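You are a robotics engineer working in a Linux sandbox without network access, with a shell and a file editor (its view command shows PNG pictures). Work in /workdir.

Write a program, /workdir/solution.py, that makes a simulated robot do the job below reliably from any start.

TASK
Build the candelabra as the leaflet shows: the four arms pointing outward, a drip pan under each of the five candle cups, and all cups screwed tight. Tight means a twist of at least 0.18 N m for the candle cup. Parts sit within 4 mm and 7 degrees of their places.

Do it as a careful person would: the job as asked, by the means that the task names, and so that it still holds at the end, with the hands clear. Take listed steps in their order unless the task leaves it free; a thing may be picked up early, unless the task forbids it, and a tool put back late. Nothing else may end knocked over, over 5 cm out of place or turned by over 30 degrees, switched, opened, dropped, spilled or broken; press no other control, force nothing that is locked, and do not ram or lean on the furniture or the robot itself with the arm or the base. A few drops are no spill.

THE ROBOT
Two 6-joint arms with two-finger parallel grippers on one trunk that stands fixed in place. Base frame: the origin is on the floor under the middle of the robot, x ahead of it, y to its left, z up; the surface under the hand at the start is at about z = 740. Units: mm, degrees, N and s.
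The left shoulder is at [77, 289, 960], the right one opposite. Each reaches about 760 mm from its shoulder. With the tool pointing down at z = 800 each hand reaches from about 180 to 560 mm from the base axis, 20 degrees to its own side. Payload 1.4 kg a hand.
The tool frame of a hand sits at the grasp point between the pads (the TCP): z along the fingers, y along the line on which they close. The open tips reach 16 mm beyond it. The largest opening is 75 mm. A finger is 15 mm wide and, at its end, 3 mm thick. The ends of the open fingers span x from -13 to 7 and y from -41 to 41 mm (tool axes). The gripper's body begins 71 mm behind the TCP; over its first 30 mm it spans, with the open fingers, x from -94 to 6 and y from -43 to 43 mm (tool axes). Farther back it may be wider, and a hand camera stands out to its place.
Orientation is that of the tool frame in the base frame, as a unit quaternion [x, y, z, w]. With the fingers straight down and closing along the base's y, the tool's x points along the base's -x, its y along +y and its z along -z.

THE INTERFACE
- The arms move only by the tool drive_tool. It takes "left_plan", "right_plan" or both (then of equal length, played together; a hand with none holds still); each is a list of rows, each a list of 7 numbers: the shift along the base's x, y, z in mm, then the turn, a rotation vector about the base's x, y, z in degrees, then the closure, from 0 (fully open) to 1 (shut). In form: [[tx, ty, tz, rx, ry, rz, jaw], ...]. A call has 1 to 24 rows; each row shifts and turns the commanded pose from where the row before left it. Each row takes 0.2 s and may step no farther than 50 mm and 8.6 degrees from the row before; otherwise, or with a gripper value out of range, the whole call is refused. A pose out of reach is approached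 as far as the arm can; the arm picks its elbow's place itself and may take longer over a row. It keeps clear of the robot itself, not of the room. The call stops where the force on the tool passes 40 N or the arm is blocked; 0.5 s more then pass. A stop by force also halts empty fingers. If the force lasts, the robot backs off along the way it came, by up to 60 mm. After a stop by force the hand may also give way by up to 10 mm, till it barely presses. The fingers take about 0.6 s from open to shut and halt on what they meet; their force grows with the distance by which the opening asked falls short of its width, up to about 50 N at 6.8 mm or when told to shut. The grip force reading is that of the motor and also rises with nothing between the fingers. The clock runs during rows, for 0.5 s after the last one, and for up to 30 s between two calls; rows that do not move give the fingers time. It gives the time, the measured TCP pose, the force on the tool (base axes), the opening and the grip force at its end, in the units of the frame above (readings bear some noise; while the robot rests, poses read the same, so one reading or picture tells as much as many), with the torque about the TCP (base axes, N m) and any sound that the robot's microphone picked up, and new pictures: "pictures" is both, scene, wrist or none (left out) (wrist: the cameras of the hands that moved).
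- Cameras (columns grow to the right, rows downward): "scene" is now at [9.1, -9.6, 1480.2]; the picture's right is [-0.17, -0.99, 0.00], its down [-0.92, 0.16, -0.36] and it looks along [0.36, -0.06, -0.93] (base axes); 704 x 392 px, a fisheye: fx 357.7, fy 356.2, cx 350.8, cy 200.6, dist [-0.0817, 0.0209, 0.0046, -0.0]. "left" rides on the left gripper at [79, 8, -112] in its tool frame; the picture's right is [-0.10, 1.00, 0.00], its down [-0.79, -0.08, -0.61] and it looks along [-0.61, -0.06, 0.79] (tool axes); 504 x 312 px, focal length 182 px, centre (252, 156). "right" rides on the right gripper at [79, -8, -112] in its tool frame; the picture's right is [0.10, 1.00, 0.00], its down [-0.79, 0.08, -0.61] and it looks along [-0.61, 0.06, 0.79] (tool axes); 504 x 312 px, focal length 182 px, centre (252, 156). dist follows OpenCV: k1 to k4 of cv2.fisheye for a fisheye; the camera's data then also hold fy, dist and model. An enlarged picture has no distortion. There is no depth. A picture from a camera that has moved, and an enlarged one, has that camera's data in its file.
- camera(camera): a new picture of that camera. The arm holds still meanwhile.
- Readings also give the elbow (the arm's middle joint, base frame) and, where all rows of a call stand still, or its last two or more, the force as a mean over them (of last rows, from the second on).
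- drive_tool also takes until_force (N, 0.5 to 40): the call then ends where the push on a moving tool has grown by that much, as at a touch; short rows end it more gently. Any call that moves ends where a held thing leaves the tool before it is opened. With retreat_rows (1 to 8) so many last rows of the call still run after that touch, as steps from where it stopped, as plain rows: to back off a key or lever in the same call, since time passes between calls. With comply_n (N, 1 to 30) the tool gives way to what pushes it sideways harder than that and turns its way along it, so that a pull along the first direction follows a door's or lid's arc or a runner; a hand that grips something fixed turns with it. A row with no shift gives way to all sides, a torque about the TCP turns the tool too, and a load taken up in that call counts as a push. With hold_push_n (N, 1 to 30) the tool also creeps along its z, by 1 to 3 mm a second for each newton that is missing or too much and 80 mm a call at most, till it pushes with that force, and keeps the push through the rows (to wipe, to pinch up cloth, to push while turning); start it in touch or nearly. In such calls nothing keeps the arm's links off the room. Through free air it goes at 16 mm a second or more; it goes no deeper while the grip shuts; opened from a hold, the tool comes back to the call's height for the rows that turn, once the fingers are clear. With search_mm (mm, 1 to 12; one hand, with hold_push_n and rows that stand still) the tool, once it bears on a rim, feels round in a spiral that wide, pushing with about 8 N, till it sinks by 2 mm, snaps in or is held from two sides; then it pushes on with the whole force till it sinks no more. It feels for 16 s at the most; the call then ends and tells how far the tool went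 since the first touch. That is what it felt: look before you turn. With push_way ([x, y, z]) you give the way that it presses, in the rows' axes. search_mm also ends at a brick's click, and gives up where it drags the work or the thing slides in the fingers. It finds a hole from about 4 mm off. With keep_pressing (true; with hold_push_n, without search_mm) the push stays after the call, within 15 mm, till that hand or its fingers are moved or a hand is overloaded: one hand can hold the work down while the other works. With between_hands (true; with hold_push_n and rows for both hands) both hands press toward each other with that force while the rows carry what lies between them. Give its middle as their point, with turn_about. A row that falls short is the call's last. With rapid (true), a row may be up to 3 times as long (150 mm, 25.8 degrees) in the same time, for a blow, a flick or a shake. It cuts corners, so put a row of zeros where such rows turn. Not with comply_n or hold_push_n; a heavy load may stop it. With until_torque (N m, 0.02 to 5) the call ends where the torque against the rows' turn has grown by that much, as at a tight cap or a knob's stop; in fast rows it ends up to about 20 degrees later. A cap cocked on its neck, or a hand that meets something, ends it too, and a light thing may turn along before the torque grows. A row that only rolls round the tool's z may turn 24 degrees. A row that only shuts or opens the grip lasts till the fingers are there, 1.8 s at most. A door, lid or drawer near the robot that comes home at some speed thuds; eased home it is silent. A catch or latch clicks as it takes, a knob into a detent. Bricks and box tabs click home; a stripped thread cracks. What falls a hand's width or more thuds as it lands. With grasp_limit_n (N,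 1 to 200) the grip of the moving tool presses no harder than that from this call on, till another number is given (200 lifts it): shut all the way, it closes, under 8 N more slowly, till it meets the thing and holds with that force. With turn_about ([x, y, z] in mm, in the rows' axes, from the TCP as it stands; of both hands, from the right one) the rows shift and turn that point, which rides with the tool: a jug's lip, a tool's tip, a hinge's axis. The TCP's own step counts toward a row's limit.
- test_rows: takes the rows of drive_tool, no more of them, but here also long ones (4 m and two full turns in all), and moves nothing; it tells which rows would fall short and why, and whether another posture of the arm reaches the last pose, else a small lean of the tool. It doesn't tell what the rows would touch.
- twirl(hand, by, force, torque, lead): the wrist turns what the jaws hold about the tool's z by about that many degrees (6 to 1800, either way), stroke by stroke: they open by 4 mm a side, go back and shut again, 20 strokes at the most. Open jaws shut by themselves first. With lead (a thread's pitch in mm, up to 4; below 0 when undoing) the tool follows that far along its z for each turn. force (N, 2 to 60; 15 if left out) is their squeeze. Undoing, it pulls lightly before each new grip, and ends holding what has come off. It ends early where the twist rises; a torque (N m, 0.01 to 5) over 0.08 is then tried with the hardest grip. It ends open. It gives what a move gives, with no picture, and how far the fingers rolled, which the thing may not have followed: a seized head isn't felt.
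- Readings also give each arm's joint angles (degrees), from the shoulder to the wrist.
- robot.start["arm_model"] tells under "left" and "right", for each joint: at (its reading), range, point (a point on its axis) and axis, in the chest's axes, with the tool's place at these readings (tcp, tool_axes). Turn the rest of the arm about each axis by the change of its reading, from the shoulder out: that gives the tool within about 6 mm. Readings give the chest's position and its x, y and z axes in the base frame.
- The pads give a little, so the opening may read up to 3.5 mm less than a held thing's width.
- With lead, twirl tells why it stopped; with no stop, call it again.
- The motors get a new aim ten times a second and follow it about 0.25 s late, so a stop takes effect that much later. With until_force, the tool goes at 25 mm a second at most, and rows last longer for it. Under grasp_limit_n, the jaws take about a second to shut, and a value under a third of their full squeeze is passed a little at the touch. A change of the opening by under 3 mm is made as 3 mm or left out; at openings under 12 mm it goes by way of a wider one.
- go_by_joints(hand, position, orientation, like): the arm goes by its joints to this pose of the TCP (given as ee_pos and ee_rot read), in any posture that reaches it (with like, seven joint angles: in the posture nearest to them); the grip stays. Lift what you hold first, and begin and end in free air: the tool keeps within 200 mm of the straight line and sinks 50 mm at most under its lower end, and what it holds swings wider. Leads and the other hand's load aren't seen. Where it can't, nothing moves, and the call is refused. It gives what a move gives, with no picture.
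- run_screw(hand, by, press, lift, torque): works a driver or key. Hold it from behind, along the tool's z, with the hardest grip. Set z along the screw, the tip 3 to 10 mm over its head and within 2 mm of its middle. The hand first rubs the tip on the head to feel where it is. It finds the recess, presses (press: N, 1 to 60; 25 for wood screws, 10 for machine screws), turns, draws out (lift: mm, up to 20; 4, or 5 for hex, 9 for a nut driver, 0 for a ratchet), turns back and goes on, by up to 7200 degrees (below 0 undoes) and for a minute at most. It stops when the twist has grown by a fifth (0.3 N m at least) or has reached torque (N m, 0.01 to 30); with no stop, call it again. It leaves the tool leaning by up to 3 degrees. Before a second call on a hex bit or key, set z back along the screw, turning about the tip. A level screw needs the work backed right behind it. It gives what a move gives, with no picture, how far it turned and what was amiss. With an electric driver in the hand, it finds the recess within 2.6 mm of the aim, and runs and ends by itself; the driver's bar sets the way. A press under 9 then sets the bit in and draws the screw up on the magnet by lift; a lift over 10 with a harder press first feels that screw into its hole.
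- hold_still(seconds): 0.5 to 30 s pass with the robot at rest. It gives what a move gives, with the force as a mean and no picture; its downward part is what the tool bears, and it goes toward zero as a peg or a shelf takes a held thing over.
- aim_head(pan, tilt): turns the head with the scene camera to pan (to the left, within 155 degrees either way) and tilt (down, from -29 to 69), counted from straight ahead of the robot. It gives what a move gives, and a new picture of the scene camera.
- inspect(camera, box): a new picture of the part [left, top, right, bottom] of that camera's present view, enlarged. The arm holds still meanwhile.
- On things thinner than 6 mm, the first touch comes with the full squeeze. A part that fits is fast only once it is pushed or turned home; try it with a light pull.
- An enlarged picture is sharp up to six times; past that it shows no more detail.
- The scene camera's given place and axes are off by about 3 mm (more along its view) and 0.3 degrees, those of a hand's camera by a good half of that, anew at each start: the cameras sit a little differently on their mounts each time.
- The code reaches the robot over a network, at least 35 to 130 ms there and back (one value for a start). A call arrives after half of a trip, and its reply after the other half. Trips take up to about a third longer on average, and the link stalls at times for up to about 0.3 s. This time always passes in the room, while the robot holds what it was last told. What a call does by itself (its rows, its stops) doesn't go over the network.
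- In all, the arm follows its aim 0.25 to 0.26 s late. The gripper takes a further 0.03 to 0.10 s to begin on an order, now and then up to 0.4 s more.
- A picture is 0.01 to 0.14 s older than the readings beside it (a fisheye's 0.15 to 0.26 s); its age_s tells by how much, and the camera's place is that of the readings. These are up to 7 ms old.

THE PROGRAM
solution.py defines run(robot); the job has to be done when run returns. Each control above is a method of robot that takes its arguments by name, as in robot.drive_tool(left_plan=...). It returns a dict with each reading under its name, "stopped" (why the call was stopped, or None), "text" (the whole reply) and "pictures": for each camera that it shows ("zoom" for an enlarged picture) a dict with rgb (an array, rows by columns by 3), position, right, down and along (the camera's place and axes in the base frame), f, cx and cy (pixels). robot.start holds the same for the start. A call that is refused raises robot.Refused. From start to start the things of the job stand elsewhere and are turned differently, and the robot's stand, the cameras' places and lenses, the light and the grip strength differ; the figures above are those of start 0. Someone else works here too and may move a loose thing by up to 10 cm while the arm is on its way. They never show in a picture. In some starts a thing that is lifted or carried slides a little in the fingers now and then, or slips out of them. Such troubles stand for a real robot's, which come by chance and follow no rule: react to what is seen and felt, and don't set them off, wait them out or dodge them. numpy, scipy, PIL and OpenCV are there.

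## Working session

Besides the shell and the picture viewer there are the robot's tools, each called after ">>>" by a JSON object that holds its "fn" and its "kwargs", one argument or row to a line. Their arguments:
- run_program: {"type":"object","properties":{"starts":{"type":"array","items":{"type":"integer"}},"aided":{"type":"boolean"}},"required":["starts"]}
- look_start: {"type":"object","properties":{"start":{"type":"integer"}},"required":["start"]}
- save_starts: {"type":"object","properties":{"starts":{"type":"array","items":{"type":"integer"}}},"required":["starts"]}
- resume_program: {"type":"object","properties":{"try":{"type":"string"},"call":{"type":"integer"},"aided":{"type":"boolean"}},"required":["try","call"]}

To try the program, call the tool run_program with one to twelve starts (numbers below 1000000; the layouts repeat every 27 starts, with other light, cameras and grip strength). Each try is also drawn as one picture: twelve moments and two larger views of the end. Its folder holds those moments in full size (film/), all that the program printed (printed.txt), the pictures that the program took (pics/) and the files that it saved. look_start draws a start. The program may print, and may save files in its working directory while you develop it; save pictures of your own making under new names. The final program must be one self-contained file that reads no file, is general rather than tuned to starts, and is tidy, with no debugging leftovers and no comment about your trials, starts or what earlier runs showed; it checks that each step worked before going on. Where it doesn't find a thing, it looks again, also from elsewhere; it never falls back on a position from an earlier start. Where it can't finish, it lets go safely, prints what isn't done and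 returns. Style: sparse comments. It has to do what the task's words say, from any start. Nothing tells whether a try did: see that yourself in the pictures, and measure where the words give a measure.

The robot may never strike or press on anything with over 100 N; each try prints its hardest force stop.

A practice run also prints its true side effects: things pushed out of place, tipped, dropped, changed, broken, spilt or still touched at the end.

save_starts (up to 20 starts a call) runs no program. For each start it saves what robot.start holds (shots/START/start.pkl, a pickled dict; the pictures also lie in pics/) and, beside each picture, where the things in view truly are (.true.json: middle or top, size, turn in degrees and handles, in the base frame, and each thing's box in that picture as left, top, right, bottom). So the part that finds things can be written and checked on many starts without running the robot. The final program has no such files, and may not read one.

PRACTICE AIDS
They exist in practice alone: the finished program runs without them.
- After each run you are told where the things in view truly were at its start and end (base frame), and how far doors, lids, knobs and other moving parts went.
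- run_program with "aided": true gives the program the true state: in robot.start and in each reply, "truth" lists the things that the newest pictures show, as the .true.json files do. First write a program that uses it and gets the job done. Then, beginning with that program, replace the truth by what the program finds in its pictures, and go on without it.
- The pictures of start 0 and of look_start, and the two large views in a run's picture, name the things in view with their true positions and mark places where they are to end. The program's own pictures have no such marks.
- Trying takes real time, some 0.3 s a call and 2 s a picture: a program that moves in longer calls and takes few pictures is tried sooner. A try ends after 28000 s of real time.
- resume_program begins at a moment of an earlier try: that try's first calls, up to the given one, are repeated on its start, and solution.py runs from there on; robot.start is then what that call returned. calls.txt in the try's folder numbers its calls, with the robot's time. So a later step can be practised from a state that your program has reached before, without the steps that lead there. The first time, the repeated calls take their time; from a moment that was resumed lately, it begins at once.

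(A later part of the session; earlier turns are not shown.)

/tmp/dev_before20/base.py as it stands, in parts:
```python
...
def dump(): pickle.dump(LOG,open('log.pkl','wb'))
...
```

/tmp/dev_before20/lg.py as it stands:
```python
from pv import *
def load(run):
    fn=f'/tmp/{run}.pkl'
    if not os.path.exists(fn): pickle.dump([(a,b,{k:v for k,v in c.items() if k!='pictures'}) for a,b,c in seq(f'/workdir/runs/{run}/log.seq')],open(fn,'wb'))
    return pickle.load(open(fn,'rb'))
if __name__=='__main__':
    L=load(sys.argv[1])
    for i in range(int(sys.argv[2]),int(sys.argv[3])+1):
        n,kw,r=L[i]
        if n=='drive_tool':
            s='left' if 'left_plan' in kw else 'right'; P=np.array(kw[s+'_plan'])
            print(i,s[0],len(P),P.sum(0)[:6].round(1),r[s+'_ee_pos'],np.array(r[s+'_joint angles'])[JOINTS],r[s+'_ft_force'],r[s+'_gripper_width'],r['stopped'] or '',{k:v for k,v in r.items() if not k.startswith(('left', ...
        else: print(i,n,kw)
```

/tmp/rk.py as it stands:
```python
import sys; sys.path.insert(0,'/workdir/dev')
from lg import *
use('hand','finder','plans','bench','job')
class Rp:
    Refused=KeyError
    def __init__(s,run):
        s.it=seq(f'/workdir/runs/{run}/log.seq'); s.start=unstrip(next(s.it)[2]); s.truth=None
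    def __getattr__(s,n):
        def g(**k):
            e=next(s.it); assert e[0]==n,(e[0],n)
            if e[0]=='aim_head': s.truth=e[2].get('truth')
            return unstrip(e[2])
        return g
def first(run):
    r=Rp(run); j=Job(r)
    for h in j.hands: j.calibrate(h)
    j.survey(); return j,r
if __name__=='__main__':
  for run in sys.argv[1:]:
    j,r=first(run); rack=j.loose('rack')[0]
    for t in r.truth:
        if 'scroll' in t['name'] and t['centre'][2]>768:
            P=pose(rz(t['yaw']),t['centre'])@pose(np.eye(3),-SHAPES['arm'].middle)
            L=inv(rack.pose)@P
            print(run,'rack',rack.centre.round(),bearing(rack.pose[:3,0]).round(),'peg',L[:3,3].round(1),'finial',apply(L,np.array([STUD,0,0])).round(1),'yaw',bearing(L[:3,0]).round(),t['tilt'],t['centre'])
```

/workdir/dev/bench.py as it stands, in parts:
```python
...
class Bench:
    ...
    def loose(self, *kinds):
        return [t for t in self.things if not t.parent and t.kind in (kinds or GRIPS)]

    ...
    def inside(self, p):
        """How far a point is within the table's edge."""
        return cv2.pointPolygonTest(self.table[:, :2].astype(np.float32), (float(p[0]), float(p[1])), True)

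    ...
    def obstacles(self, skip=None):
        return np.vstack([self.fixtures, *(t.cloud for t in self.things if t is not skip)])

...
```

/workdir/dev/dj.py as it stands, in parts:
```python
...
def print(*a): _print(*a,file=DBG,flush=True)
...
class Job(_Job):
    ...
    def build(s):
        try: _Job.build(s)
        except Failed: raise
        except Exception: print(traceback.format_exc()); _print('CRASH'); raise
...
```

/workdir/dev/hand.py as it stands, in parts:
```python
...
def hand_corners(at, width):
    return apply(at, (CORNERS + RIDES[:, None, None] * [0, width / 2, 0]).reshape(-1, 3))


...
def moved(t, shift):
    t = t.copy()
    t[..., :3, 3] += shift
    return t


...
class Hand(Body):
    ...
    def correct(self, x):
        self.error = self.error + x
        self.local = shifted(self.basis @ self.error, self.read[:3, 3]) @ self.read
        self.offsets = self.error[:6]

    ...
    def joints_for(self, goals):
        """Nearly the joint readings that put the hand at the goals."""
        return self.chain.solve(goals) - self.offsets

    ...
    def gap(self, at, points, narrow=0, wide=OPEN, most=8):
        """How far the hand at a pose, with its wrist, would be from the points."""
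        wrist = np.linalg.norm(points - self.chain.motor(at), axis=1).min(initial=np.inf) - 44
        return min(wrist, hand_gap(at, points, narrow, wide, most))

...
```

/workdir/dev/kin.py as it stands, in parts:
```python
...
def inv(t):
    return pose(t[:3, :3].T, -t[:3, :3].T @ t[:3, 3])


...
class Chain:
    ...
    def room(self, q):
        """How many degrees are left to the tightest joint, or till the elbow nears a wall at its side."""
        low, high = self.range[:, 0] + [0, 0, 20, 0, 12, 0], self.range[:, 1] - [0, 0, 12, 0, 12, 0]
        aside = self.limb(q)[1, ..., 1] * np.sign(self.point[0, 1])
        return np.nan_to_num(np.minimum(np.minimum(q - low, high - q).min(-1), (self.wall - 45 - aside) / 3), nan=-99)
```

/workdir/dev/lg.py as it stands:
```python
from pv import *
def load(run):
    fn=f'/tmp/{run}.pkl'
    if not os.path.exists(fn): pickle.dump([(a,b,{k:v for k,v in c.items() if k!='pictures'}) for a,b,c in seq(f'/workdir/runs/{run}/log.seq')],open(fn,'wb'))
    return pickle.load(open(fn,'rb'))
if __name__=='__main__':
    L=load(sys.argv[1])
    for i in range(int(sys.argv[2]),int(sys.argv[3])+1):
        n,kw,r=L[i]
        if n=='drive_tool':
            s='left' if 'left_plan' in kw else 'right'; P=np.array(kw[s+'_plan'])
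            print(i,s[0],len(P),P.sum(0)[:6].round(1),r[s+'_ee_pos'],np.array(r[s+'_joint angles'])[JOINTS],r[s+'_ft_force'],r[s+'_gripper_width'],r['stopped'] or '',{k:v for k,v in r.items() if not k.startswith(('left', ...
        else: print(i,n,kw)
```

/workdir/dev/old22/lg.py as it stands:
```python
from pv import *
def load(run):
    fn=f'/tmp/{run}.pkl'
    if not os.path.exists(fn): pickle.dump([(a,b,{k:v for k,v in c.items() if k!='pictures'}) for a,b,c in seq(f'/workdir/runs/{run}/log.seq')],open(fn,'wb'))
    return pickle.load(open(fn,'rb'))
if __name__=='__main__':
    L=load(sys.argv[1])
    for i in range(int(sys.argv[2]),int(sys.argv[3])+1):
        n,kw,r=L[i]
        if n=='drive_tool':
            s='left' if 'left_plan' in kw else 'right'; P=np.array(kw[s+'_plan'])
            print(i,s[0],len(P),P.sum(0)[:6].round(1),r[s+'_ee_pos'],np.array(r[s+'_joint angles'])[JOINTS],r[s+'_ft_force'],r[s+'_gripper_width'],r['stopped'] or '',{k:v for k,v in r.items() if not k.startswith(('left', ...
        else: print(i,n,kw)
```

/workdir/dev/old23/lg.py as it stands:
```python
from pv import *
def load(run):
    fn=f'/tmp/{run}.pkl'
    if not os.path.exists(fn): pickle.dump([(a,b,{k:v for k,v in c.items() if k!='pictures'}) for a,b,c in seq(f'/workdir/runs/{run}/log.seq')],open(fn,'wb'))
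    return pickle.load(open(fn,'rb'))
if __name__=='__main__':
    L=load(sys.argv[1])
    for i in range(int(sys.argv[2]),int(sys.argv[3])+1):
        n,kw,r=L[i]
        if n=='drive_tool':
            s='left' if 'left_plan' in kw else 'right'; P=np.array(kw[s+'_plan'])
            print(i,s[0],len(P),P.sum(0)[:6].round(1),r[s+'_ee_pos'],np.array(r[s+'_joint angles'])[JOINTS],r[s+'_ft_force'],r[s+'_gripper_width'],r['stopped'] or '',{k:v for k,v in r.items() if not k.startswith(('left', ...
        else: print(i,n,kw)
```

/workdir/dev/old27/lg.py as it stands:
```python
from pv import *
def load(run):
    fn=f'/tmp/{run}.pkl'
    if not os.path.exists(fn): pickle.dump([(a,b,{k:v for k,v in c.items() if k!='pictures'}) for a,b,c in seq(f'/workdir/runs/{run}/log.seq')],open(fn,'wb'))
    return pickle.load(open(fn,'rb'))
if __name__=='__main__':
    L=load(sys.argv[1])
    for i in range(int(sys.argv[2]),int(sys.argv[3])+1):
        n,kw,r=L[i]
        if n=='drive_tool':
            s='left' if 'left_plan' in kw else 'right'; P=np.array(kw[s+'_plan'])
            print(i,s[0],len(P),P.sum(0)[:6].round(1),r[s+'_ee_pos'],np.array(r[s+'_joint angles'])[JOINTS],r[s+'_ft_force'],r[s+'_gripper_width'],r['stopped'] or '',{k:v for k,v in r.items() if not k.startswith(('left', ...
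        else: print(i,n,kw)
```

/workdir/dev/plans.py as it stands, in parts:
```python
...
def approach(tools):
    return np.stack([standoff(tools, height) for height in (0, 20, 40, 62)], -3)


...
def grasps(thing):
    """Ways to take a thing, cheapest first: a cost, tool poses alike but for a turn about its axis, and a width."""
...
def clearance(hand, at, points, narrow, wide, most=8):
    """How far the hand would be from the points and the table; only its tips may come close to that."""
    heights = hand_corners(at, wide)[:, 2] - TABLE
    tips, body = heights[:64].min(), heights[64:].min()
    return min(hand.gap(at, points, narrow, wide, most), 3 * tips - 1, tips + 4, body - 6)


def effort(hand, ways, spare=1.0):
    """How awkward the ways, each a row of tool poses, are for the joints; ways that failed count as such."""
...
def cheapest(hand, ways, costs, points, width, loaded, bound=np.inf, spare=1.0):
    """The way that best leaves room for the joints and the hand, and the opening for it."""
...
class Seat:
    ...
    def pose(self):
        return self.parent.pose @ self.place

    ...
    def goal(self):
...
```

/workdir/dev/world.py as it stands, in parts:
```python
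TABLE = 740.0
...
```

```bash
cd /workdir/dev; cat /tmp/rk2.py; grep -v '^     [mp] ' ../runs/028_start96/dbg.txt | cut -c1-900 | head -40; ls ../runs/028_start96 | head -20; ls ../runs | grep -E 'start(15|42|69|96)$'
```

```text
exec(open('/tmp/rk.py').read().split("if __name__")[0])
for run in sys.argv[1:]:
    j,r=first(run); rack=j.loose('rack')[0]
    j.foot=j.loose('foot')[0]
    for t in j.loose('arm'):
        if j.rack_under(t.cloud):
            goal=j.free_spots(t,t.pose[:3,:3]); p=j.plan(t,[goal])[0]
            print(run,t.centre.round(1),t.pose[2,2].round(3),'cost %.1f'%p.cost,p.width,p.hand and p.hand.side,p.hand and (inv(t.pose)@p.tool)[:3,3].round())
     post left [-105.  352.  410.]
     post right [-105. -352.  410.]
13 t8 stock [('bead', 731, 275, 749, 1.0), ('hub', 589, 243, 753, 1.0), ('cup', 408, 33, 757, 1.0), ('cup', 461, -24, 757, 1.0), ('rack', 451, 210, 749, 1.0), ('cup', 563, -392, 757, 1.0), ('cup', 541, -231, 757, 1.0), ('cup', 663, -376, 757, 1.0), ('stem', 566, -52, 763, 1.0), ('neck', 453, 304, 758, 1.0), ('foot', 510, 75, 830, 1.0), ('arm', 508, 211, 777, 1.0), ('arm', 372, 316, 766, 1.0), ('arm', 650, 50, 766, 1.0), ('pan', 676, -274, 746, 1.0), ('pan', 478, -150, 746, 1.0), ('pan', 628, -146, 746, 1.0), ('arm', 439, 410, 766, 1.0), ('pan', 381, -133, 746, 1.0), ('pan', 381, 108, 746, 1.0)]
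     post left [-45. 256. 245.]
     post right [ -45. -256.  245.]
29 t23 site [375.  15. 740.] [array([ 1. , -1.4,  0.6, -1.7,  0.8, -3.2]), array([ 0.2, -0.8,  0.4, -0.7,  1.2, -0.7])]
29 t23 TAKE cup [410.  32. 756.] 1.00 right lean 10 head 31 cost 4.6 open 45
     travel right [402.  27. 832.]
36 t35   width 26.0 29 [0.7 0.9 2.4]
38 t37 PUT cup
     travel right [ 407. -241.  824.]
49 t50 TAKE cup [464. -25. 756.] 1.00 right lean 15 head 30 cost 4.8 open 45
     travel right [452. -32. 832.]
55 t57   width 26.0 29 [-3.  -1.3  0.3]
57 t59 PUT cup
     travel right [ 466. -320.  825.]
68 t72 TAKE pan [384. 106. 746.] 1.00 left lean 15 head -39 cost 5.3 open 64
     travel left [374. 114. 823.]
     post right [ -45. -256.  245.]
75 t85   width 46.7 48 [-1.8  2.2  2.4]
77 t87 PUT pan
     travel left [387. 518. 817.]
88 t101 TAKE foot [513.  73. 830.] 1.00 right lean 40 head 33 cost 1.8 open 22
     travel right [488.  57. 917.]
     post left [-45. 256. 245.]
95 t115   width 5.3 5.6 [-1.4 -0.9 -0.6]
100 t124 TAKE stem [569. -54. 762.] 1.00 left lean 45 head -39 cost 5.9 open 46
     travel left [544. -33. 825.]
     post right [ -45. -256.  245.]
107 t141   width 28.1 30.4 [-0.4  0.7  0.7]
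109 t143 INSERT stem [379.  14. 774.]
     travel left [374.  19. 973.]
120 t151   measure [  0.75 155.14   0.14] [ -0.68  -0.09 155.14] sd [1.04 1.23 0.86] F [ 0.2  0.2 -1.5] w 28.1
128 t156   measure [  0.6  139.22   0.27] [ -0.51  -0.23 139.22] sd [0.26 0.43 0.52] F [ 2.  -1.3 -1.1] w 28.1
134 t165   inserted [ 0.08 40.3   0.47] [ 0.  -0.6 -1. ]
138 t168   measure [ 0.1  -0.39  0.08] [-0.09 -0.05 -0.39] sd [0.48 0.68 0.42] F [ 1.   0.  -0.7] w 46.0
138 t168 TAKE hub [592. 241. 753.] 1.00 left lean 20 head -9 cost 6.8 open 62
     travel left [575. 244. 824.]
145 t182   width 45.1 46.3 [-0.3  0.6  0.6]
147 t184 PUT hub
calls.txt
dbg.txt
film
film.png
log.seq
pics
printed.txt
solution.py
v0001.jpg
v0002.jpg
v0013.jpg
v0015.jpg
v0016.jpg
v0017.jpg
v0018.jpg
v0019.jpg
v0020.jpg
v0021.jpg
v0023.jpg
v0024.jpg
018_start15
019_start15
022_start15
023_start42
027_start69
028_start96
```

```bash
cd /workdir/dev; cat shapes.py parts.py world.py
```

```text
def lathe(profile, x=0.0, sides=48):
    a = np.arange(sides) * 2 * np.pi / sides
    r, z = np.array(profile, float).T[:, :, None]
    return np.stack([x + r * np.cos(a), r * np.sin(a), z + 0 * a], -1)


def prism(levels, x=0.0, y=0.0):
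    """Rectangular rings, each given as (half length, half width, z)."""
    corners = [(1, 1), (-1, 1), (-1, -1), (1, -1)]
    return np.array([[(x + i * a, y + j * b, z) for i, j in corners] for a, b, z in levels], float)


def block(a, b, z0, z1, x=0.0):
    return prism([(0, 0, z0), (a, b, z0), (a, b, z1), (0, 0, z1)], x)


def pocket(a, b, z, depth, x, y):
    return prism([(a + 0.2, b + 0.2, z), (a, b, z), (a, b, z - depth)], x, y)


def tube(path, radius, sides=16):
    p = np.array([(x, 0, z) for x, z in path], float)
    t = np.gradient(p, axis=0)
    side = np.cross([0, 1, 0], t / np.linalg.norm(t, axis=1, keepdims=True))
    a = (np.arange(sides) * 2 * np.pi / sides)[None, :, None]
    return p[:, None] + radius * (np.cos(a) * side[:, None] + np.sin(a) * np.array([0, 1, 0]))


def mesh_edges(rings, crease):
    """Samples along a swept mesh's edges: place, direction, both face normals, sharpness, length."""
    after = np.roll(rings, -1, 1)
    normal = np.cross(after[1:] - rings[:-1], rings[1:] - after[:-1])
    normal /= np.linalg.norm(normal, axis=2, keepdims=True) + 1e-12
    a = np.vstack([rings[1:-1].reshape(-1, 3), rings[:-1].reshape(-1, 3)])
    b = np.vstack([after[1:-1].reshape(-1, 3), rings[1:].reshape(-1, 3)])
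    n0 = np.vstack([normal[:-1].reshape(-1, 3), np.roll(normal, 1, 1).reshape(-1, 3)])
    n1 = np.vstack([normal[1:].reshape(-1, 3), normal.reshape(-1, 3)])
    length = np.linalg.norm(b - a, axis=1)
    count = np.where(length > 0.3, np.maximum(1, np.round(length / 2)), 0).astype(int)
    i = np.repeat(np.arange(len(a)), count)
    t = (np.arange(len(i)) - np.repeat(np.cumsum(count) - count, count) + 0.5) / count[i]
    sharp = (n0 * n1).sum(1) < np.cos(np.radians(crease))
    return a[i] + t[:, None] * (b - a)[i], (b - a)[i] / length[i, None], n0[i], n1[i], sharp[i], length[i] / count[i]


class Shape:
    """A part's surface, with a map of its inside: by radius and height, or as half its thickness."""

    CELL = 0.25

    def __init__(self, meshes, profile=None, crease=48):
        self.meshes, self.round = meshes, profile is not None
        parts = [mesh_edges(m, crease) for m in meshes]
        self.p, self.d, self.n0, self.n1, self.sharp, self.length = map(np.concatenate, zip(*parts))
        corners = np.vstack([m.reshape(-1, 3) for m in meshes])
        self.low, self.high = corners.min(0), corners.max(0)
        self.middle = (self.low + self.high) / 2
        self.radius = np.linalg.norm(corners - self.middle, axis=1).max()
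        self.cloud = self.p[np.unique(np.round(self.p / 4), axis=0, return_index=True)[1]]
        self.origin = self.low[[0, 2]] - 1
        self.half = np.zeros(((self.high - self.low)[[0, 2]] / self.CELL + 9).astype(int), np.float32)
        if self.round:
            self.paint(np.array(profile), np.inf)
        else:
            for m in meshes:
                quads = np.stack([m[:-1], m[1:], np.roll(m[1:], 1, 1), np.roll(m[:-1], 1, 1)], 2)
                for q in quads.reshape(-1, 4, 3):
                    self.paint(q[:, [0, 2]], np.abs(q[:, 1]).mean() - 0.6)
        self.half = ndimage.minimum_filter(self.half, 5)

    def paint(self, outline, value):
        mask = np.zeros(self.half.shape, np.uint8)
        cv2.fillPoly(mask, [np.round((outline - self.origin) / self.CELL).astype(np.int32)[:, ::-1]], 1)
        self.half[(mask > 0) & (self.half < value)] = value

    def contains(self, p):
        across = np.hypot(p[..., 0], p[..., 1]) if self.round else p[..., 0]
        i = np.clip(((across - self.origin[0]) / self.CELL + 0.5).astype(int), 0, self.half.shape[0] - 1)
        k = np.clip(((p[..., 2] - self.origin[1]) / self.CELL + 0.5).astype(int), 0, self.half.shape[1] - 1)
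        return np.abs(p[..., 1]) < self.half[i, k]

    def hides(self, p, eye):
        """Which of the points cannot be seen from the eye, all in the part's own axes."""
        ray = eye - p
        ray /= np.linalg.norm(ray, axis=1, keepdims=True)
        with np.errstate(divide="ignore", invalid="ignore"):
            a, b = (self.low - p) / ray, (self.high - p) / ray
        near, far = np.maximum(np.fmin(a, b).max(1), 0), np.fmax(a, b).min(1)
        hidden = far > near
        if hidden.any():
            steps = np.linspace(0, 1, int(np.clip((far - near)[hidden].max() / 1.2, 4, 70)))
            t = near[hidden, None] + (far - near)[hidden, None] * steps
            hidden[hidden] = self.contains(p[hidden, None] + t[..., None] * ray[hidden, None]).any(1)
        return hidden


def turned(profile, extra=(), crease=48):
    inside = profile if profile[0][0] else [(-2, profile[0][1]), *profile, (-2, profile[-1][1])]
    return Shape([lathe(profile), *extra], inside, crease)


PROFILES = {
    "foot": [(0, 0), (57.9, 0), (57.9, 4.5), (54.5, 7.4), (46.4, 14), (30, 18), (16.3, 23.4), (10.6, 28.1), (13, 29.1),
             (13.9, 34), (2.82, 34), (2.82, 178.6), (1.95, 180), (0, 180)],
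    "stem": [(4.5, 0), (12, 0), (12, 3), (8.4, 5.5), (14, 13.4), (15.2, 17.1), (14.6, 21), (13.6, 26.5), (8.5, 36.3),
             (8.8, 38), (10.9, 41.9), (11, 45), (3.3, 45), (3.3, 1.2), (4.5, 0)],
    "bead": [(4, 0), (10, 0), (16.2, 3.3), (17.5, 5.3), (17.5, 12.7), (16.2, 14.7), (10, 18), (3.3, 18), (3.3, 0.9), (4, 0)],
    "hub": [(3.3, 0), (22.7, 0), (22.9, 2.5), (23.15, 4.3), (23.15, 21.7), (22.9, 23.5), (22.7, 26), (3.3, 26), (3.3, 0)],
    "neck": [(4.5, 0), (19.5, 0), (19.5, 2.9), (9.5, 7.6), (9.2, 10.6), (11.1, 16.5), (10.7, 19), (7.1, 28.5), (9, 33),
             (9, 36), (3.3, 36), (3.3, 1), (4.5, 0)],
    "pan": [(4.5, 0), (13.5, 0), (22.9, 4), (24, 12.7), (22.1, 12.7), (20.7, 4.7), (3.4, 4.7), (3.4, 0.8), (4.5, 0)],
    "cup": [(0, 11), (3.2, 11), (3.2, 1.2), (4.1, 0), (9, 0), (9, 2.7), (8, 5.6), (12.9, 13.3), (13, 28.2), (14.3, 30.7),
            (14.5, 33), (10.7, 33), (10.1, 15.4), (0, 15.4)],
}
SOCKET, STUD = 14.4, 62.3
FINIAL = [(0, 0), (2.9, 0), (4.1, 4), (2.1, 9.1), (3, 16.8), (7.9, 25.9), (8, 33.8), (7, 36.4), (8.5, 40), (2.86, 40),
          (2.86, 50.5), (2, 52), (0, 52)]
SCROLL = [(9, 28), (16.9, 27.4), (22.4, 23.2), (29.4, 15.7), (39.2, 13.7), (47.6, 14.4), (57, 22.8)]
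CURL = [(18.4, 27.8), (26.2, 32.2), (33.5, 30.7), (37.2, 27), (36, 22.5), (33.2, 21.5)]
# Sections of a finger in tool axes: z, front x, back x, inner and outer y from the pad.
FINGER = np.array([(-66, 6.3, -93, 4.2, 26), (-51, 6.3, -82, 4.2, 23), (-39, 6.3, -59.3, 3.5, 18.4), (-24, 6.6, -44.4, 2.4, 11.3),
                   (-9, 6.2, -25.7, 0.5, 6.8), (7, 6.2, -12.1, 0, 4.2), (14.4, 6, -4.5, 0, 2.8), (16, 5, -3, 0, 2.5)])


def finger(side):
    rings = np.array([[(a, side * o, z), (b, side * o, z), (b, side * i, z), (a, side * i, z)] for z, a, b, i, o in FINGER[2:-1]])
    shape = Shape([np.concatenate([rings, rings[-1:].mean(1, keepdims=True).repeat(4, 1)])[:, ::side]], crease=60)
    shape.half[:] = 0
    return shape


def make_shapes():
    extra = {"bead": [lathe([(10.02, 17.9), (10, 18), (9, 18)])],
             "hub": [pocket(4.22, 4.22, 26, 3, SOCKET * i, SOCKET * j) for i, j in ((1, 0), (0, 1), (-1, 0), (0, -1))]}
    shapes = {kind: turned(profile, extra.get(kind, ())) for kind, profile in PROFILES.items()}
    peg = prism([(0, 0, 0), (2.9, 2.9, 0), (4, 4, 1.5), (4, 4, 24), (0, 0, 24)])
    shapes["arm"] = Shape([lathe(FINIAL, STUD, 32), peg, block(6.3, 4, 24, 31.4, 2.5), tube(SCROLL, 3.6), tube(CURL, 1.8, 12)])
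    shapes["rack"] = Shape([block(50, 80, 0, 18), *(pocket(37.5, 4.5, 18, 3, 0, y) for y in (-60, -20, 20, 60))])
    shapes["rack"].cloud = np.vstack([shapes["rack"].cloud, np.mgrid[-48:49:4, -78:79:4, 18:19].reshape(3, -1).T])
    return shapes


SHAPES = make_shapes()


TABLE = 740.0


def lever(r, origin, pivot):
    """Takes a shift and turn given in the axes r about the origin to base axes about the pivot."""
    h = np.zeros((6, 6))
    h[:3, :3] = h[3:, 3:] = r
    h[:3, 3:] = np.cross(r.T, pivot - origin).T
    return h


class Belief:
    """One Gaussian over the errors in the poses of all hands, cameras and things."""

    def __init__(self):
        self.cov, self.bodies = np.zeros((0, 0)), []

    def add(self, body, cov):
        self.bodies.append(body)
        self.cov = block_diag(self.cov, cov)
        return slice(len(self.cov) - len(cov), len(self.cov))

    def fade(self, slot, keep, noise):
        self.cov[slot] *= keep
        self.cov[:, slot] *= keep
        self.cov[slot, slot] += noise

    def update(self, h, info, evidence):
        """Takes in a measurement of h @ errors, given in information form."""
        gain = self.cov @ h.T @ np.linalg.inv(np.eye(6) + info @ h @ self.cov @ h.T)
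        self.cov -= gain @ info @ h @ self.cov
        self.cov = (self.cov + self.cov.T) / 2
        change = gain @ evidence
        for body in self.bodies:
            body.correct(change[body.slot])


class Body:
    """Something with an uncertain pose relative to its parent, or to the base."""

    def __init__(self, belief, parent, local, cov, middle=(0, 0, 0)):
        self.belief, self.parent, self.local, self.middle = belief, parent, local, np.array(middle, float)
        self.slot = belief.add(self, cov)

    @property
    def pose(self):
        return self.parent.pose @ self.local if self.parent else self.local

    @property
    def centre(self):
        return apply(self.pose, self.middle)

    def put(self, parent, local, cov):
        self.parent, self.local = parent, local
        self.belief.fade(self.slot, 0, cov)

    def loosen(self, cov):
        self.belief.fade(self.slot, 1, cov)

    def twist(self, pivot):
        h = self.parent.twist(pivot) if self.parent else np.zeros((6, len(self.belief.cov)))
        h[:, self.slot] += lever(self.parent.pose[:3, :3] if self.parent else np.eye(3), self.centre, pivot)
        return h

    def correct(self, x):
        self.local = shifted(x, apply(self.local, self.middle)) @ self.local


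class Thing(Body):
    def __init__(self, belief, kind, local, cov):
        self.kind, self.shape, self.built = kind, SHAPES[kind], False
        super().__init__(belief, None, local, cov, self.shape.middle)

    @property
    def cloud(self):
        return apply(self.pose, self.shape.cloud)

    def hides(self, points, eye):
        back = inv(self.pose)
        return self.shape.hides(apply(back, points), apply(back, eye))

    def sit(self, parent, local):
        """Takes it to sit there on its parent, with the play that its kind has."""
        play = spread([0.2, 0.2, 0.4], [1.5, 1.5, 2.5]) if self.kind == "arm" else spread([0.35, 0.35, 0.5], [0.8, 0.8, 1.5])
        h = lever(local[:3, :3], apply(local, 12 * UP), apply(local, self.middle))
        self.put(parent, local, h @ play @ h.T)


class Camera(Body):
    def __init__(self, robot, belief, name, parent, local, cov):
        super().__init__(belief, parent, local, cov)
        self.robot, self.name, self.lens = robot, name, robot.start["pictures"][name]
        self.size = np.array(self.lens["rgb"].shape[1::-1])
        self.frame = self.size[[0, 0]] if name == "scene" else self.size

    def pixels(self, p):
        x, lens = apply(inv(self.pose), p), self.lens
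        if lens.get("model") != "fisheye":
            return x[:, :2] / np.maximum(x[:, 2:], 1) * lens["f"] + [lens["cx"], lens["cy"]]
        r = np.hypot(x[:, :1], x[:, 1:2]) + 1e-9
        a = np.arctan2(r, x[:, 2:])
        a = a * np.polyval([*lens["dist"][::-1], 1], a * a)
        return x[:, :2] / r * a * [lens["f"], lens["fy"]] + [lens["cx"], lens["cy"]]

    def enlarge(self, low, high):
        picture = self.robot.inspect(camera=self.name, box=np.round(np.r_[low, high]).astype(int).tolist())["pictures"]["zoom"]
        if self.name == "scene":
            self.parent.local = camera_pose(picture)
        return picture

    def view(self, points, margin):
        """An enlarged picture of the points with a margin in mm."""
        u = np.clip(self.pixels(points), 0, self.size)
        margin *= self.lens["f"] / np.linalg.norm(points.mean(0) - self.pose[:3, 3])
        least = self.frame[1] / 12
        aspect = self.frame / self.frame[1]
        half = np.minimum(aspect * max(((np.ptp(u, axis=0) / 2 + margin) / aspect).max(), least), self.size / 2)
        middle = np.clip((u.min(0) + u.max(0)) / 2, half, self.size - half)
        picture = self.enlarge(middle - half, middle + half)
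        return View(picture["rgb"], self, picture["f"], picture["cx"], picture["cy"])

    def panorama(self, points, zoom):
        """One large picture of the points, pieced together from enlarged ones."""
        u, tile, f = np.clip(self.pixels(points), 0, self.size), self.frame / zoom, self.lens["f"] * zoom * 0.95
        low = np.minimum(u.min(0), self.size - tile)
        high = np.maximum(u.max(0) - tile, low)
        corners = [np.linspace(a, b, int(np.ceil((b - a) / (0.9 * t))) + 1) for a, b, t in zip(low, high, tile)]
        tiles = [self.enlarge(c, c + tile) for c in map(np.array, itertools.product(*corners))]
        origins = [-np.array([t["cx"], t["cy"]]) * f / t["f"] for t in tiles]
        first = np.min(origins, 0)
        size = np.max([o + self.frame * f / t["f"] for o, t in zip(origins, tiles)], 0) - first
        canvas = np.zeros((int(size[1]), int(size[0]), 3), np.uint8)
        for origin, t in zip(origins, tiles):
            k = f / t["f"]
            warp = np.c_[k * np.eye(2), origin - first + (k - 1) / 2]
            layer = cv2.warpAffine(np.maximum(t["rgb"], 1), warp, canvas.shape[1::-1], flags=cv2.INTER_NEAREST)
            old, new = canvas[::4, ::4].reshape(-1, 3), layer[::4, ::4].reshape(-1, 3)
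            shared = (np.minimum(old, new).min(1) > 8) & (np.maximum(old, new).max(1) < 180)
            gain = old[shared].mean(0) / new[shared].mean(0) if shared.sum() > 50 else np.ones(3)
            cv2.warpAffine(cv2.transform(t["rgb"], np.diag(gain)), warp, canvas.shape[1::-1], canvas, borderMode=cv2.BORDER_TRANSPARENT)
        return View(canvas, self, f, *-first)
```

```bash
cd /workdir/dev; grep -v '^     [mp] ' ../runs/028_start96/dbg.txt | cut -c1-700 | tail -n +40 | head -60; for r in 022_start15 023_start42 027_start69; do grep -h 'TAKE bead' ../runs/$r/dbg.txt; done
cat > /tmp/b1.py <<'E'
exec(open('/tmp/rk.py').read().split("if __name__")[0])
j,r=first('028_start96')
j.foot=j.loose('foot')[0]
h=j.hands[0]
print(h.chain.range, h.chain.links, h.chain.point, h.chain.wrist, h.chain.wall)
b=j.loose('bead')[0]
b.local=moved(b.local,[3,-2,0])
print(b.centre, j.inside(b.centre), j.table)
for err in ([0]*6,[1,-1.4,.6,-1.7,.8,-3.2]):
  h.error[:6]=err; h.correct(0)
  for cost,tools,w in grasps(b):
    W=approach(tools); q=h.joints_for(W); room=h.chain.room(q); i=np.argmax(room.min(1))
    print('cost %.1f lean %.0f'%(cost,np.degrees(np.arccos(-tools[0][2,2]))),'room',room[i].round(1),q[i,0].round(0), 'z %.1f'%tools[0][2,3])
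E
python3 /tmp/b1.py
```

```text
147 t184 PUT hub
     travel left [366. 399. 817.]
158 t198 SHOVE bead [734. 273. 749.] 1.00
158 t198 TROUBLE the bead could not be taken ['advance', 'choose', 'make_room']
     post right [-138. -366.  410.]
     post left [-138.  338.  410.]
169 t210 stock [('bead', 734, 273, 749, 1.0), ('hub', 369, 400, 753, 1.0), ('cup', 411, -239, 757, 1.0), ('cup', 471, -320, 757, 1.0), ('rack', 454, 209, 749, 1.0), ('cup', 565, -393, 757, 1.0), ('cup', 543, -232, 757, 1.0), ('cup', 665, -377, 757, 1.0), ('neck', 456, 302, 758, 1.0), ('foot', 378, 13, 830, 1.0), ('arm', 514, 211, 772, 1.0), ('arm', 375, 315, 766, 1.0), ('arm', 653, 48, 766, 1.0), ('pan', 679, -275, 746, 1.0), ('pan', 480, -150, 746, 1.0), ('pan', 630, -147, 746, 1.0), ('arm', 442, 408, 766, 1.0), ('pan', 384, -134, 746, 1.0), ('pan', 389, 519, 746, 1.0)]
169 t210 SHOVE bead [734. 273. 749.] 1.00
169 t210 TROUBLE the bead could not be taken ['advance', 'choose', 'make_room']
178 t217 stock [('bead', 733, 273, 749, 1.0), ('hub', 369, 400, 753, 1.0), ('cup', 411, -239, 757, 1.0), ('cup', 471, -319, 757, 1.0), ('rack', 454, 208, 749, 1.0), ('cup', 565, -393, 757, 1.0), ('cup', 543, -232, 757, 1.0), ('cup', 665, -377, 757, 1.0), ('neck', 456, 302, 758, 1.0), ('foot', 378, 13, 830, 1.0), ('arm', 514, 211, 772, 1.0), ('arm', 375, 315, 766, 1.0), ('arm', 653, 48, 766, 1.0), ('pan', 679, -275, 746, 1.0), ('pan', 480, -150, 746, 1.0), ('pan', 630, -147, 746, 1.0), ('arm', 442, 408, 766, 1.0), ('pan', 384, -134, 746, 1.0), ('pan', 389, 519, 746, 1.0)]
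178 t217 SHOVE bead [733. 273. 749.] 1.00
178 t217 TROUBLE the bead could not be taken ['advance', 'choose', 'make_room']
187 t224 stock [('bead', 733, 273, 749, 1.0), ('hub', 369, 400, 753, 1.0), ('cup', 411, -239, 757, 1.0), ('cup', 471, -319, 757, 1.0), ('rack', 454, 208, 749, 1.0), ('cup', 565, -393, 757, 1.0), ('cup', 543, -232, 757, 1.0), ('cup', 665, -377, 757, 1.0), ('neck', 456, 302, 758, 1.0), ('foot', 378, 13, 830, 1.0), ('arm', 514, 211, 772, 1.0), ('arm', 375, 315, 766, 1.0), ('arm', 653, 48, 766, 1.0), ('pan', 679, -275, 746, 1.0), ('pan', 480, -150, 746, 1.0), ('pan', 630, -147, 746, 1.0), ('arm', 442, 408, 766, 1.0), ('pan', 384, -134, 746, 1.0), ('pan', 389, 519, 746, 1.0)]
187 t224 SHOVE bead [733. 273. 749.] 1.00
187 t224 TROUBLE the bead could not be taken ['advance', 'choose', 'make_room']
196 t231 stock [('bead', 733, 273, 749, 1.0), ('hub', 369, 400, 753, 1.0), ('cup', 411, -239, 757, 1.0), ('cup', 471, -319, 757, 1.0), ('rack', 454, 208, 749, 1.0), ('cup', 565, -393, 756, 1.0), ('cup', 543, -232, 757, 1.0), ('cup', 665, -377, 757, 1.0), ('neck', 456, 302, 758, 1.0), ('foot', 378, 13, 830, 1.0), ('arm', 514, 211, 772, 1.0), ('arm', 375, 315, 766, 1.0), ('arm', 653, 48, 766, 1.0), ('pan', 679, -275, 746, 1.0), ('pan', 480, -150, 746, 1.0), ('pan', 630, -147, 746, 1.0), ('arm', 442, 408, 766, 1.0), ('pan', 383, -134, 746, 1.0), ('pan', 389, 519, 746, 1.0)]
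196 t231 SHOVE bead [733. 273. 749.] 1.00
196 t231 TROUBLE the bead could not be taken ['advance', 'choose', 'make_room']
205 t238 stock [('bead', 733, 273, 749, 1.0), ('hub', 369, 399, 753, 1.0), ('cup', 411, -239, 757, 1.0), ('cup', 471, -319, 757, 1.0), ('rack', 454, 208, 749, 1.0), ('cup', 565, -393, 756, 1.0), ('cup', 543, -232, 757, 1.0), ('cup', 665, -377, 757, 1.0), ('neck', 456, 302, 758, 1.0), ('foot', 378, 13, 830, 1.0), ('arm', 514, 211, 772, 1.0), ('arm', 375, 315, 766, 1.0), ('arm', 653, 48, 766, 1.0), ('pan', 679, -275, 746, 1.0), ('pan', 480, -150, 746, 1.0), ('pan', 630, -147, 746, 1.0), ('arm', 441, 408, 766, 1.0), ('pan', 383, -134, 746, 1.0), ('pan', 389, 519, 746, 1.0)]
205 t238 SHOVE bead [733. 273. 749.] 1.00
205 t238 TROUBLE the bead could not be taken ['advance', 'choose', 'make_room']
214 t246 stock [('bead', 733, 273, 749, 1.0), ('hub', 369, 399, 753, 1.0), ('cup', 411, -239, 757, 1.0), ('cup', 471, -319, 757, 1.0), ('rack', 454, 208, 749, 1.0), ('cup', 565, -393, 756, 1.0), ('cup', 543, -232, 757, 1.0), ('cup', 665, -377, 757, 1.0), ('neck', 456, 302, 758, 1.0), ('foot', 378, 13, 830, 1.0), ('arm', 514, 211, 772, 1.0), ('arm', 375, 315, 766, 1.0), ('arm', 652, 48, 766, 1.0), ('pan', 679, -275, 746, 1.0), ('pan', 480, -150, 746, 1.0), ('pan', 630, -147, 746, 1.0), ('arm', 441, 408, 766, 1.0), ('pan', 383, -134, 746, 1.0), ('pan', 389, 519, 746, 1.0)]
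214 t246 SHOVE bead [733. 273. 749.] 1.00
214 t246 TROUBLE the bead could not be taken ['advance', 'choose', 'make_room']
223 t253 stock [('bead', 733, 273, 749, 1.0), ('hub', 369, 399, 753, 1.0), ('cup', 411, -239, 757, 1.0), ('cup', 471, -319, 757, 1.0), ('rack', 454, 208, 749, 1.0), ('cup', 565, -393, 756, 1.0), ('cup', 543, -232, 757, 1.0), ('cup', 665, -377, 757, 1.0), ('neck', 456, 302, 758, 1.0), ('foot', 378, 13, 830, 1.0), ('arm', 514, 211, 772, 1.0), ('arm', 375, 315, 766, 1.0), ('arm', 652, 48, 766, 1.0), ('pan', 679, -275, 746, 1.0), ('pan', 480, -150, 746, 1.0), ('pan', 630, -147, 746, 1.0), ('arm', 441, 408, 766, 1.0), ('pan', 383, -134, 746, 1.0), ('pan', 389, 519, 746, 1.0)]
223 t253 SHOVE bead [733. 273. 749.] 1.00
223 t253 TROUBLE the bead could not be taken ['advance', 'choose', 'make_room']
Not done: the bead could not be taken. Still to be fitted: 1 bead, 1 hub, 4 arm, 1 neck, 5 pan, 5 cup.
     post left [-45. 256. 245.]
     post right [ -45. -256.  245.]
real 441 cpu 63 {'drive_tool': (99, 183, 220), 'aim_head': (8, 34, 46), 'inspect': (118, 141, 0)}
145 t175 TAKE bead [731. 271. 749.] 1.00 left lean 45 head -10 cost 21.4 open 45
146 t168 TAKE bead [737. 267. 749.] 1.00 left lean 45 head -10 cost 27.3 open 45
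145 t167 TAKE bead [735. 271. 749.] 1.00 left lean 45 head -10 cost 21.1 open 45
[[-148.  173.]
 [ -88.  118.]
 [   2.  175.]
 [ -88.   88.]
 [   2.  178.]
 [-118.  118.]] [ 19.99 +40.9j   35.64+261.6j  251.87 +12.1j    0.12 -74.02j] [[  60.1  300.   919. ]
 [  78.   291.1  959.9]
 [ 109.9  275.2 1221.5]
 [ 335.4  163.  1233.6]
 [ 370.9  145.4 1159.6]
 [ 335.6  163.1 1124.3]] [ -44.05   -0.01 -166.3 ] 637.2919074324532
[733.71 272.58 749.01] 168.21042005213826 [[ 327.96  637.29  740.  ]
 [ 905.04  633.7   740.  ]
 [ 894.32 -609.6   740.  ]
 [ 313.99 -607.7   740.  ]
 [ 301.72 -582.15  740.  ]
 [ 304.26  537.52  740.  ]
 [ 308.02  610.82  740.  ]
 [ 316.7   630.5   740.  ]]
cost 0.3 lean 30 room [-99. -99. -99. -99.] [ 3. nan nan nan 91.  2.] z 760.4
cost 0.5 lean 35 room [-99. -99. -99. -99.] [ 3. nan nan nan 91.  2.] z 760.0
cost 1.2 lean 25 room [-99. -99. -99. -99.] [ 2. nan nan nan 91.  2.] z 760.6
cost 1.3 lean 40 room [-99.  -99.    4.   12.7] [ 3. nan nan nan 91.  2.] z 759.5
cost 2.0 lean 20 room [-99. -99. -99. -99.] [ 2. nan nan nan 91.  2.] z 760.8
cost 2.2 lean 45 room [13.1 21.3 27.1 31.9] [ 3. 80. 35. 20. 92.  2.] z 758.9
cost 2.8 lean 15 room [-99. -99. -99. -99.] [ 2. nan nan nan 91.  2.] z 760.8
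cost 3.0 lean 50 room [28.6 34.7 39.6 43.9] [ 3. 74. 51.  6. 92.  2.] z 758.1
cost 3.3 lean 30 room [-99. -99. -99. -99.] [ 3. nan nan nan 91.  2.] z 761.0
cost 3.5 lean 35 room [-99. -99. -99. -99.] [ 3. nan nan nan 91.  2.] z 760.6
cost 3.7 lean 10 room [-99. -99. -99. -99.] [ 2. nan nan nan 90.  2.] z 760.6
cost 3.8 lean 55 room [38.4 44.  48.7 53.1] [ 3. 71. 60. -6. 92.  1.] z 757.3
cost 4.2 lean 25 room [-99. -99. -99. -99.] [ 2. nan nan nan 91.  2.] z 761.2
cost 4.3 lean 40 room [-99.  -99.    4.3  12.9] [ 3. nan nan nan 91.  2.] z 760.1
cost 4.5 lean 5 room [-99. -99. -99. -99.] [ 2. nan nan nan 90.  2.] z 760.4
cost 5.0 lean 20 room [-99. -99. -99. -99.] [ 2. nan nan nan 91.  2.] z 761.4
cost 5.2 lean 45 room [13.5 21.5 27.2 32. ] [ 3. 79. 35. 20. 92.  2.] z 759.5
cost 5.3 lean 0 room [-99. -99. -99. -99.] [ 2. nan nan nan 90.  2.] z 760.0
cost 5.8 lean 15 room [-99. -99. -99. -99.] [ 2. nan nan nan 91.  2.] z 761.4
cost 6.0 lean 50 room [28.9 34.9 39.7 44.1] [ 3. 73. 51.  6. 92.  2.] z 758.7
cost 6.2 lean 5 room [-99. -99. -99. -99.] [ 2. nan nan nan 90.  2.] z 760.2
cost 6.7 lean 10 room [-99. -99. -99. -99.] [ 2. nan nan nan 90.  2.] z 761.2
cost 6.8 lean 55 room [38.6 44.2 48.9 53.3] [ 3. 71. 61. -6. 92.  1.] z 757.9
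cost 7.0 lean 10 room [-99. -99. -99. -99.] [ 2. nan nan nan 90.  2.] z 760.3
cost 7.5 lean 5 room [-99. -99. -99. -99.] [ 2. nan nan nan 90.  2.] z 761.0
cost 7.8 lean 15 room [-99. -99. -99. -99.] [ 2. nan nan nan 90.  2.] z 760.2
cost 8.3 lean 0 room [-99. -99. -99. -99.] [ 2. nan nan nan 90.  2.] z 760.6
cost 9.2 lean 5 room [-99. -99. -99. -99.] [ 2. nan nan nan 90.  2.] z 760.8
cost 10.0 lean 10 room [-99. -99. -99. -99.] [ 2. nan nan nan 90.  2.] z 760.9
cost 10.7 lean 10 room [-99. -99. -99. -99.] [ 2. nan nan nan 90.  2.] z 763.1
cost 10.8 lean 15 room [-99. -99. -99. -99.] [ 2. nan nan nan 90.  2.] z 760.8
cost 11.5 lean 5 room [-99. -99. -99. -99.] [ 2. nan nan nan 90.  2.] z 762.9
cost 12.3 lean 0 room [-99. -99. -99. -99.] [ 2. nan nan nan 90.  2.] z 762.5
cost 13.2 lean 5 room [-99. -99. -99. -99.] [ 2. nan nan nan 90.  2.] z 762.7
cost 14.0 lean 10 room [-99. -99. -99. -99.] [ 2. nan nan nan 90.  2.] z 762.8
cost 14.8 lean 15 room [-99. -99. -99. -99.] [ 2. nan nan nan 90.  2.] z 762.7
cost 0.3 lean 30 room [-99. -99. -99. -99.] [ 2. nan nan nan 90.  5.] z 760.4
cost 0.5 lean 35 room [-99. -99. -99. -99.] [ 2. nan nan nan 91.  5.] z 760.0
cost 1.2 lean 25 room [-99. -99. -99. -99.] [ 1. nan nan nan 90.  5.] z 760.6
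cost 1.3 lean 40 room [-99.  -99.    3.4  12.1] [ 2. nan nan nan 91.  5.] z 759.5
cost 2.0 lean 20 room [-99. -99. -99. -99.] [ 1. nan nan nan 90.  5.] z 760.8
cost 2.2 lean 45 room [12.5 20.7 26.5 31.3] [ 2. 81. 35. 22. 91.  5.] z 758.9
cost 2.8 lean 15 room [-99. -99. -99. -99.] [ 1. nan nan nan 90.  5.] z 760.8
cost 3.0 lean 50 room [28.  34.1 39.  43.3] [ 2. 75. 50.  8. 91.  5.] z 758.1
cost 3.3 lean 30 room [-99. -99. -99. -99.] [ 2. nan nan nan 90.  5.] z 761.0
cost 3.5 lean 35 room [-99. -99. -99. -99.] [ 2. nan nan nan 91.  5.] z 760.6
cost 3.7 lean 10 room [-99. -99. -99. -99.] [ 1. nan nan nan 90.  5.] z 760.6
cost 3.8 lean 55 room [37.8 43.4 48.1 52.5] [ 2. 72. 60. -4. 91.  5.] z 757.3
cost 4.2 lean 25 room [-99. -99. -99. -99.] [ 1. nan nan nan 90.  5.] z 761.2
cost 4.3 lean 40 room [-99.  -99.    3.7  12.3] [ 2. nan nan nan 91.  5.] z 760.1
cost 4.5 lean 5 room [-99. -99. -99. -99.] [ 1. nan nan nan 89.  5.] z 760.4
cost 5.0 lean 20 room [-99. -99. -99. -99.] [ 1. nan nan nan 90.  5.] z 761.4
cost 5.2 lean 45 room [12.9 20.9 26.6 31.4] [ 2. 81. 35. 22. 91.  5.] z 759.5
cost 5.3 lean 0 room [-99. -99. -99. -99.] [ 1. nan nan nan 89.  5.] z 760.0
cost 5.8 lean 15 room [-99. -99. -99. -99.] [ 1. nan nan nan 90.  5.] z 761.4
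cost 6.0 lean 50 room [28.3 34.3 39.1 43.5] [ 2. 75. 50.  7. 91.  5.] z 758.7
cost 6.2 lean 5 room [-99. -99. -99. -99.] [ 1. nan nan nan 89.  5.] z 760.2
cost 6.7 lean 10 room [-99. -99. -99. -99.] [ 1. nan nan nan 90.  5.] z 761.2
cost 6.8 lean 55 room [38.  43.6 48.3 52.7] [ 2. 72. 60. -4. 91.  5.] z 757.9
cost 7.0 lean 10 room [-99. -99. -99. -99.] [ 1. nan nan nan 89.  5.] z 760.3
cost 7.5 lean 5 room [-99. -99. -99. -99.] [ 1. nan nan nan 89.  5.] z 761.0
cost 7.8 lean 15 room [-99. -99. -99. -99.] [ 1. nan nan nan 89.  5.] z 760.2
cost 8.3 lean 0 room [-99. -99. -99. -99.] [ 1. nan nan nan 89.  5.] z 760.6
cost 9.2 lean 5 room [-99. -99. -99. -99.] [ 1. nan nan nan 89.  5.] z 760.8
cost 10.0 lean 10 room [-99. -99. -99. -99.] [ 1. nan nan nan 89.  5.] z 760.9
cost 10.7 lean 10 room [-99. -99. -99. -99.] [ 1. nan nan nan 90.  5.] z 763.1
cost 10.8 lean 15 room [-99. -99. -99. -99.] [ 1. nan nan nan 89.  5.] z 760.8
cost 11.5 lean 5 room [-99. -99. -99. -99.] [ 1. nan nan nan 89.  5.] z 762.9
cost 12.3 lean 0 room [-99. -99. -99. -99.] [ 1. nan nan nan 89.  5.] z 762.5
cost 13.2 lean 5 room [-99. -99. -99. -99.] [ 1. nan nan nan 89.  5.] z 762.7
cost 14.0 lean 10 room [-99. -99. -99. -99.] [ 1. nan nan nan 89.  5.] z 762.8
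cost 14.8 lean 15 room [-99. -99. -99. -99.] [ 1. nan nan nan 89.  5.] z 762.7
```

```bash
cd /workdir/dev; cat lg.py; cat > /tmp/b2.py <<'E'
exec(open('/tmp/rk.py').read().split("if __name__")[0])
import pickle
class Stop(Exception): pass
class J(Job):
    def make_room(s,t): raise Stop()
r=Rp('028_start96'); j=J(r)
try: j.build()
except Stop: pass
b=j.loose('bead')[0]; h=j.hands[0]
print(b.centre,b.pose[2,2],h.offsets)
others=j.obstacles(b); every=np.vstack([others,b.cloud])
seat=j.seats[-1]; goal=seat.goal()
for cost,tools,w in grasps(b):
    W=approach(tools); e=effort(h,W); i=np.argmin(e)
    if np.isinf(e[i]): continue
    print('cost %.1f lean %.0f'%(cost,np.degrees(np.arccos(-tools[0][2,2]))),'eff',e[i].round(1),'clear',[round(clearance(h,at,every,w+10,w+10),1) for at in W[i]],
       'h',[(hand_corners(W[i][0],w+10)[:,2]-TABLE)[s].min().round(1) for s in (slice(0,64),slice(64,None))], 'gap',h.gap(W[i][0],every,w+10,w+10).round(1),
       'start',cheapest(h,W,cost,every,w,False), 'end',cheapest(h,goal.ways@inv(b.pose)@tools[0],goal.costs,others,w,True))
for hh in j.hands: hh.robot=None; hh.camera.robot=None
j.robot=None; j.scene.robot=None
j.__class__=Job
import __main__
pickle.dump(j,open('/tmp/j96.pkl','wb'))
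E
time python3 /tmp/b2.py
```

```text
from pv import *
def load(run):
    fn=f'/tmp/{run}.pkl'
    if not os.path.exists(fn): pickle.dump([(a,b,{k:v for k,v in c.items() if k!='pictures'}) for a,b,c in seq(f'/workdir/runs/{run}/log.seq')],open(fn,'wb'))
    return pickle.load(open(fn,'rb'))
if __name__=='__main__':
    L=load(sys.argv[1])
    for i in range(int(sys.argv[2]),int(sys.argv[3])+1):
        n,kw,r=L[i]
        if n=='drive_tool':
            s='left' if 'left_plan' in kw else 'right'; P=np.array(kw[s+'_plan'])
            print(i,s[0],len(P),P.sum(0)[:6].round(1),r[s+'_ee_pos'],np.array(r[s+'_joint angles'])[JOINTS],r[s+'_ft_force'],r[s+'_gripper_width'],r['stopped'] or '',{k:v for k,v in r.items() if not k.startswith(('left','right','chest','head','clock','text','truth','stopped'))} or '')
        else: print(i,n,kw)
[734.2  272.24 749.01] 0.999999991800161 [ 0.33 -0.56  0.12 -1.34  0.23 -4.68]
cost 2.2 lean 45 eff 8.4 clear [np.float64(-7.4), np.float64(1.5), np.float64(8.0), np.float64(8.0)] h [np.float64(4.0), np.float64(18.9)] gap -7.4 start Choice(cost=inf, index=None, opening=None) end Choice(cost=np.float64(1.0210739112077576), index=np.int64(280), opening=51)
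cost 3.0 lean 50 eff 1.1 clear [np.float64(-15.4), np.float64(-2.5), np.float64(8.0), np.float64(8.0)] h [np.float64(4.0), np.float64(6.4)] gap -15.4 start Choice(cost=inf, index=None, opening=None) end Choice(cost=np.float64(1.0137610163877344), index=np.int64(280), opening=51)
cost 3.8 lean 55 eff 0.0 clear [np.float64(-12.0), np.float64(6.7), np.float64(8.0), np.float64(8.0)] h [np.float64(4.0), np.float64(-6.0)] gap 5.1 start Choice(cost=inf, index=None, opening=None) end Choice(cost=np.float64(1.004430178447966), index=np.int64(280), opening=51)
cost 5.2 lean 45 eff 8.0 clear [np.float64(-6.9), np.float64(1.6), np.float64(8.0), np.float64(8.0)] h [np.float64(4.6), np.float64(19.5)] gap -6.9 start Choice(cost=inf, index=None, opening=None) end Choice(cost=np.float64(1.0211943071963319), index=np.int64(280), opening=51)
cost 6.0 lean 50 eff 1.1 clear [np.float64(-15.2), np.float64(-1.8), np.float64(8.0), np.float64(8.0)] h [np.float64(4.6), np.float64(7.0)] gap -15.2 start Choice(cost=inf, index=None, opening=None) end Choice(cost=np.float64(1.0139076295305944), index=np.int64(280), opening=51)
cost 6.8 lean 55 eff 0.0 clear [np.float64(-11.4), np.float64(6.8), np.float64(8.0), np.float64(8.0)] h [np.float64(4.6), np.float64(-5.4)] gap 5.1 start Choice(cost=inf, index=None, opening=None) end Choice(cost=np.float64(1.0046018161498136), index=np.int64(280), opening=51)
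real	0m13.825s
user	0m16.654s
sys	0m0.198s
```

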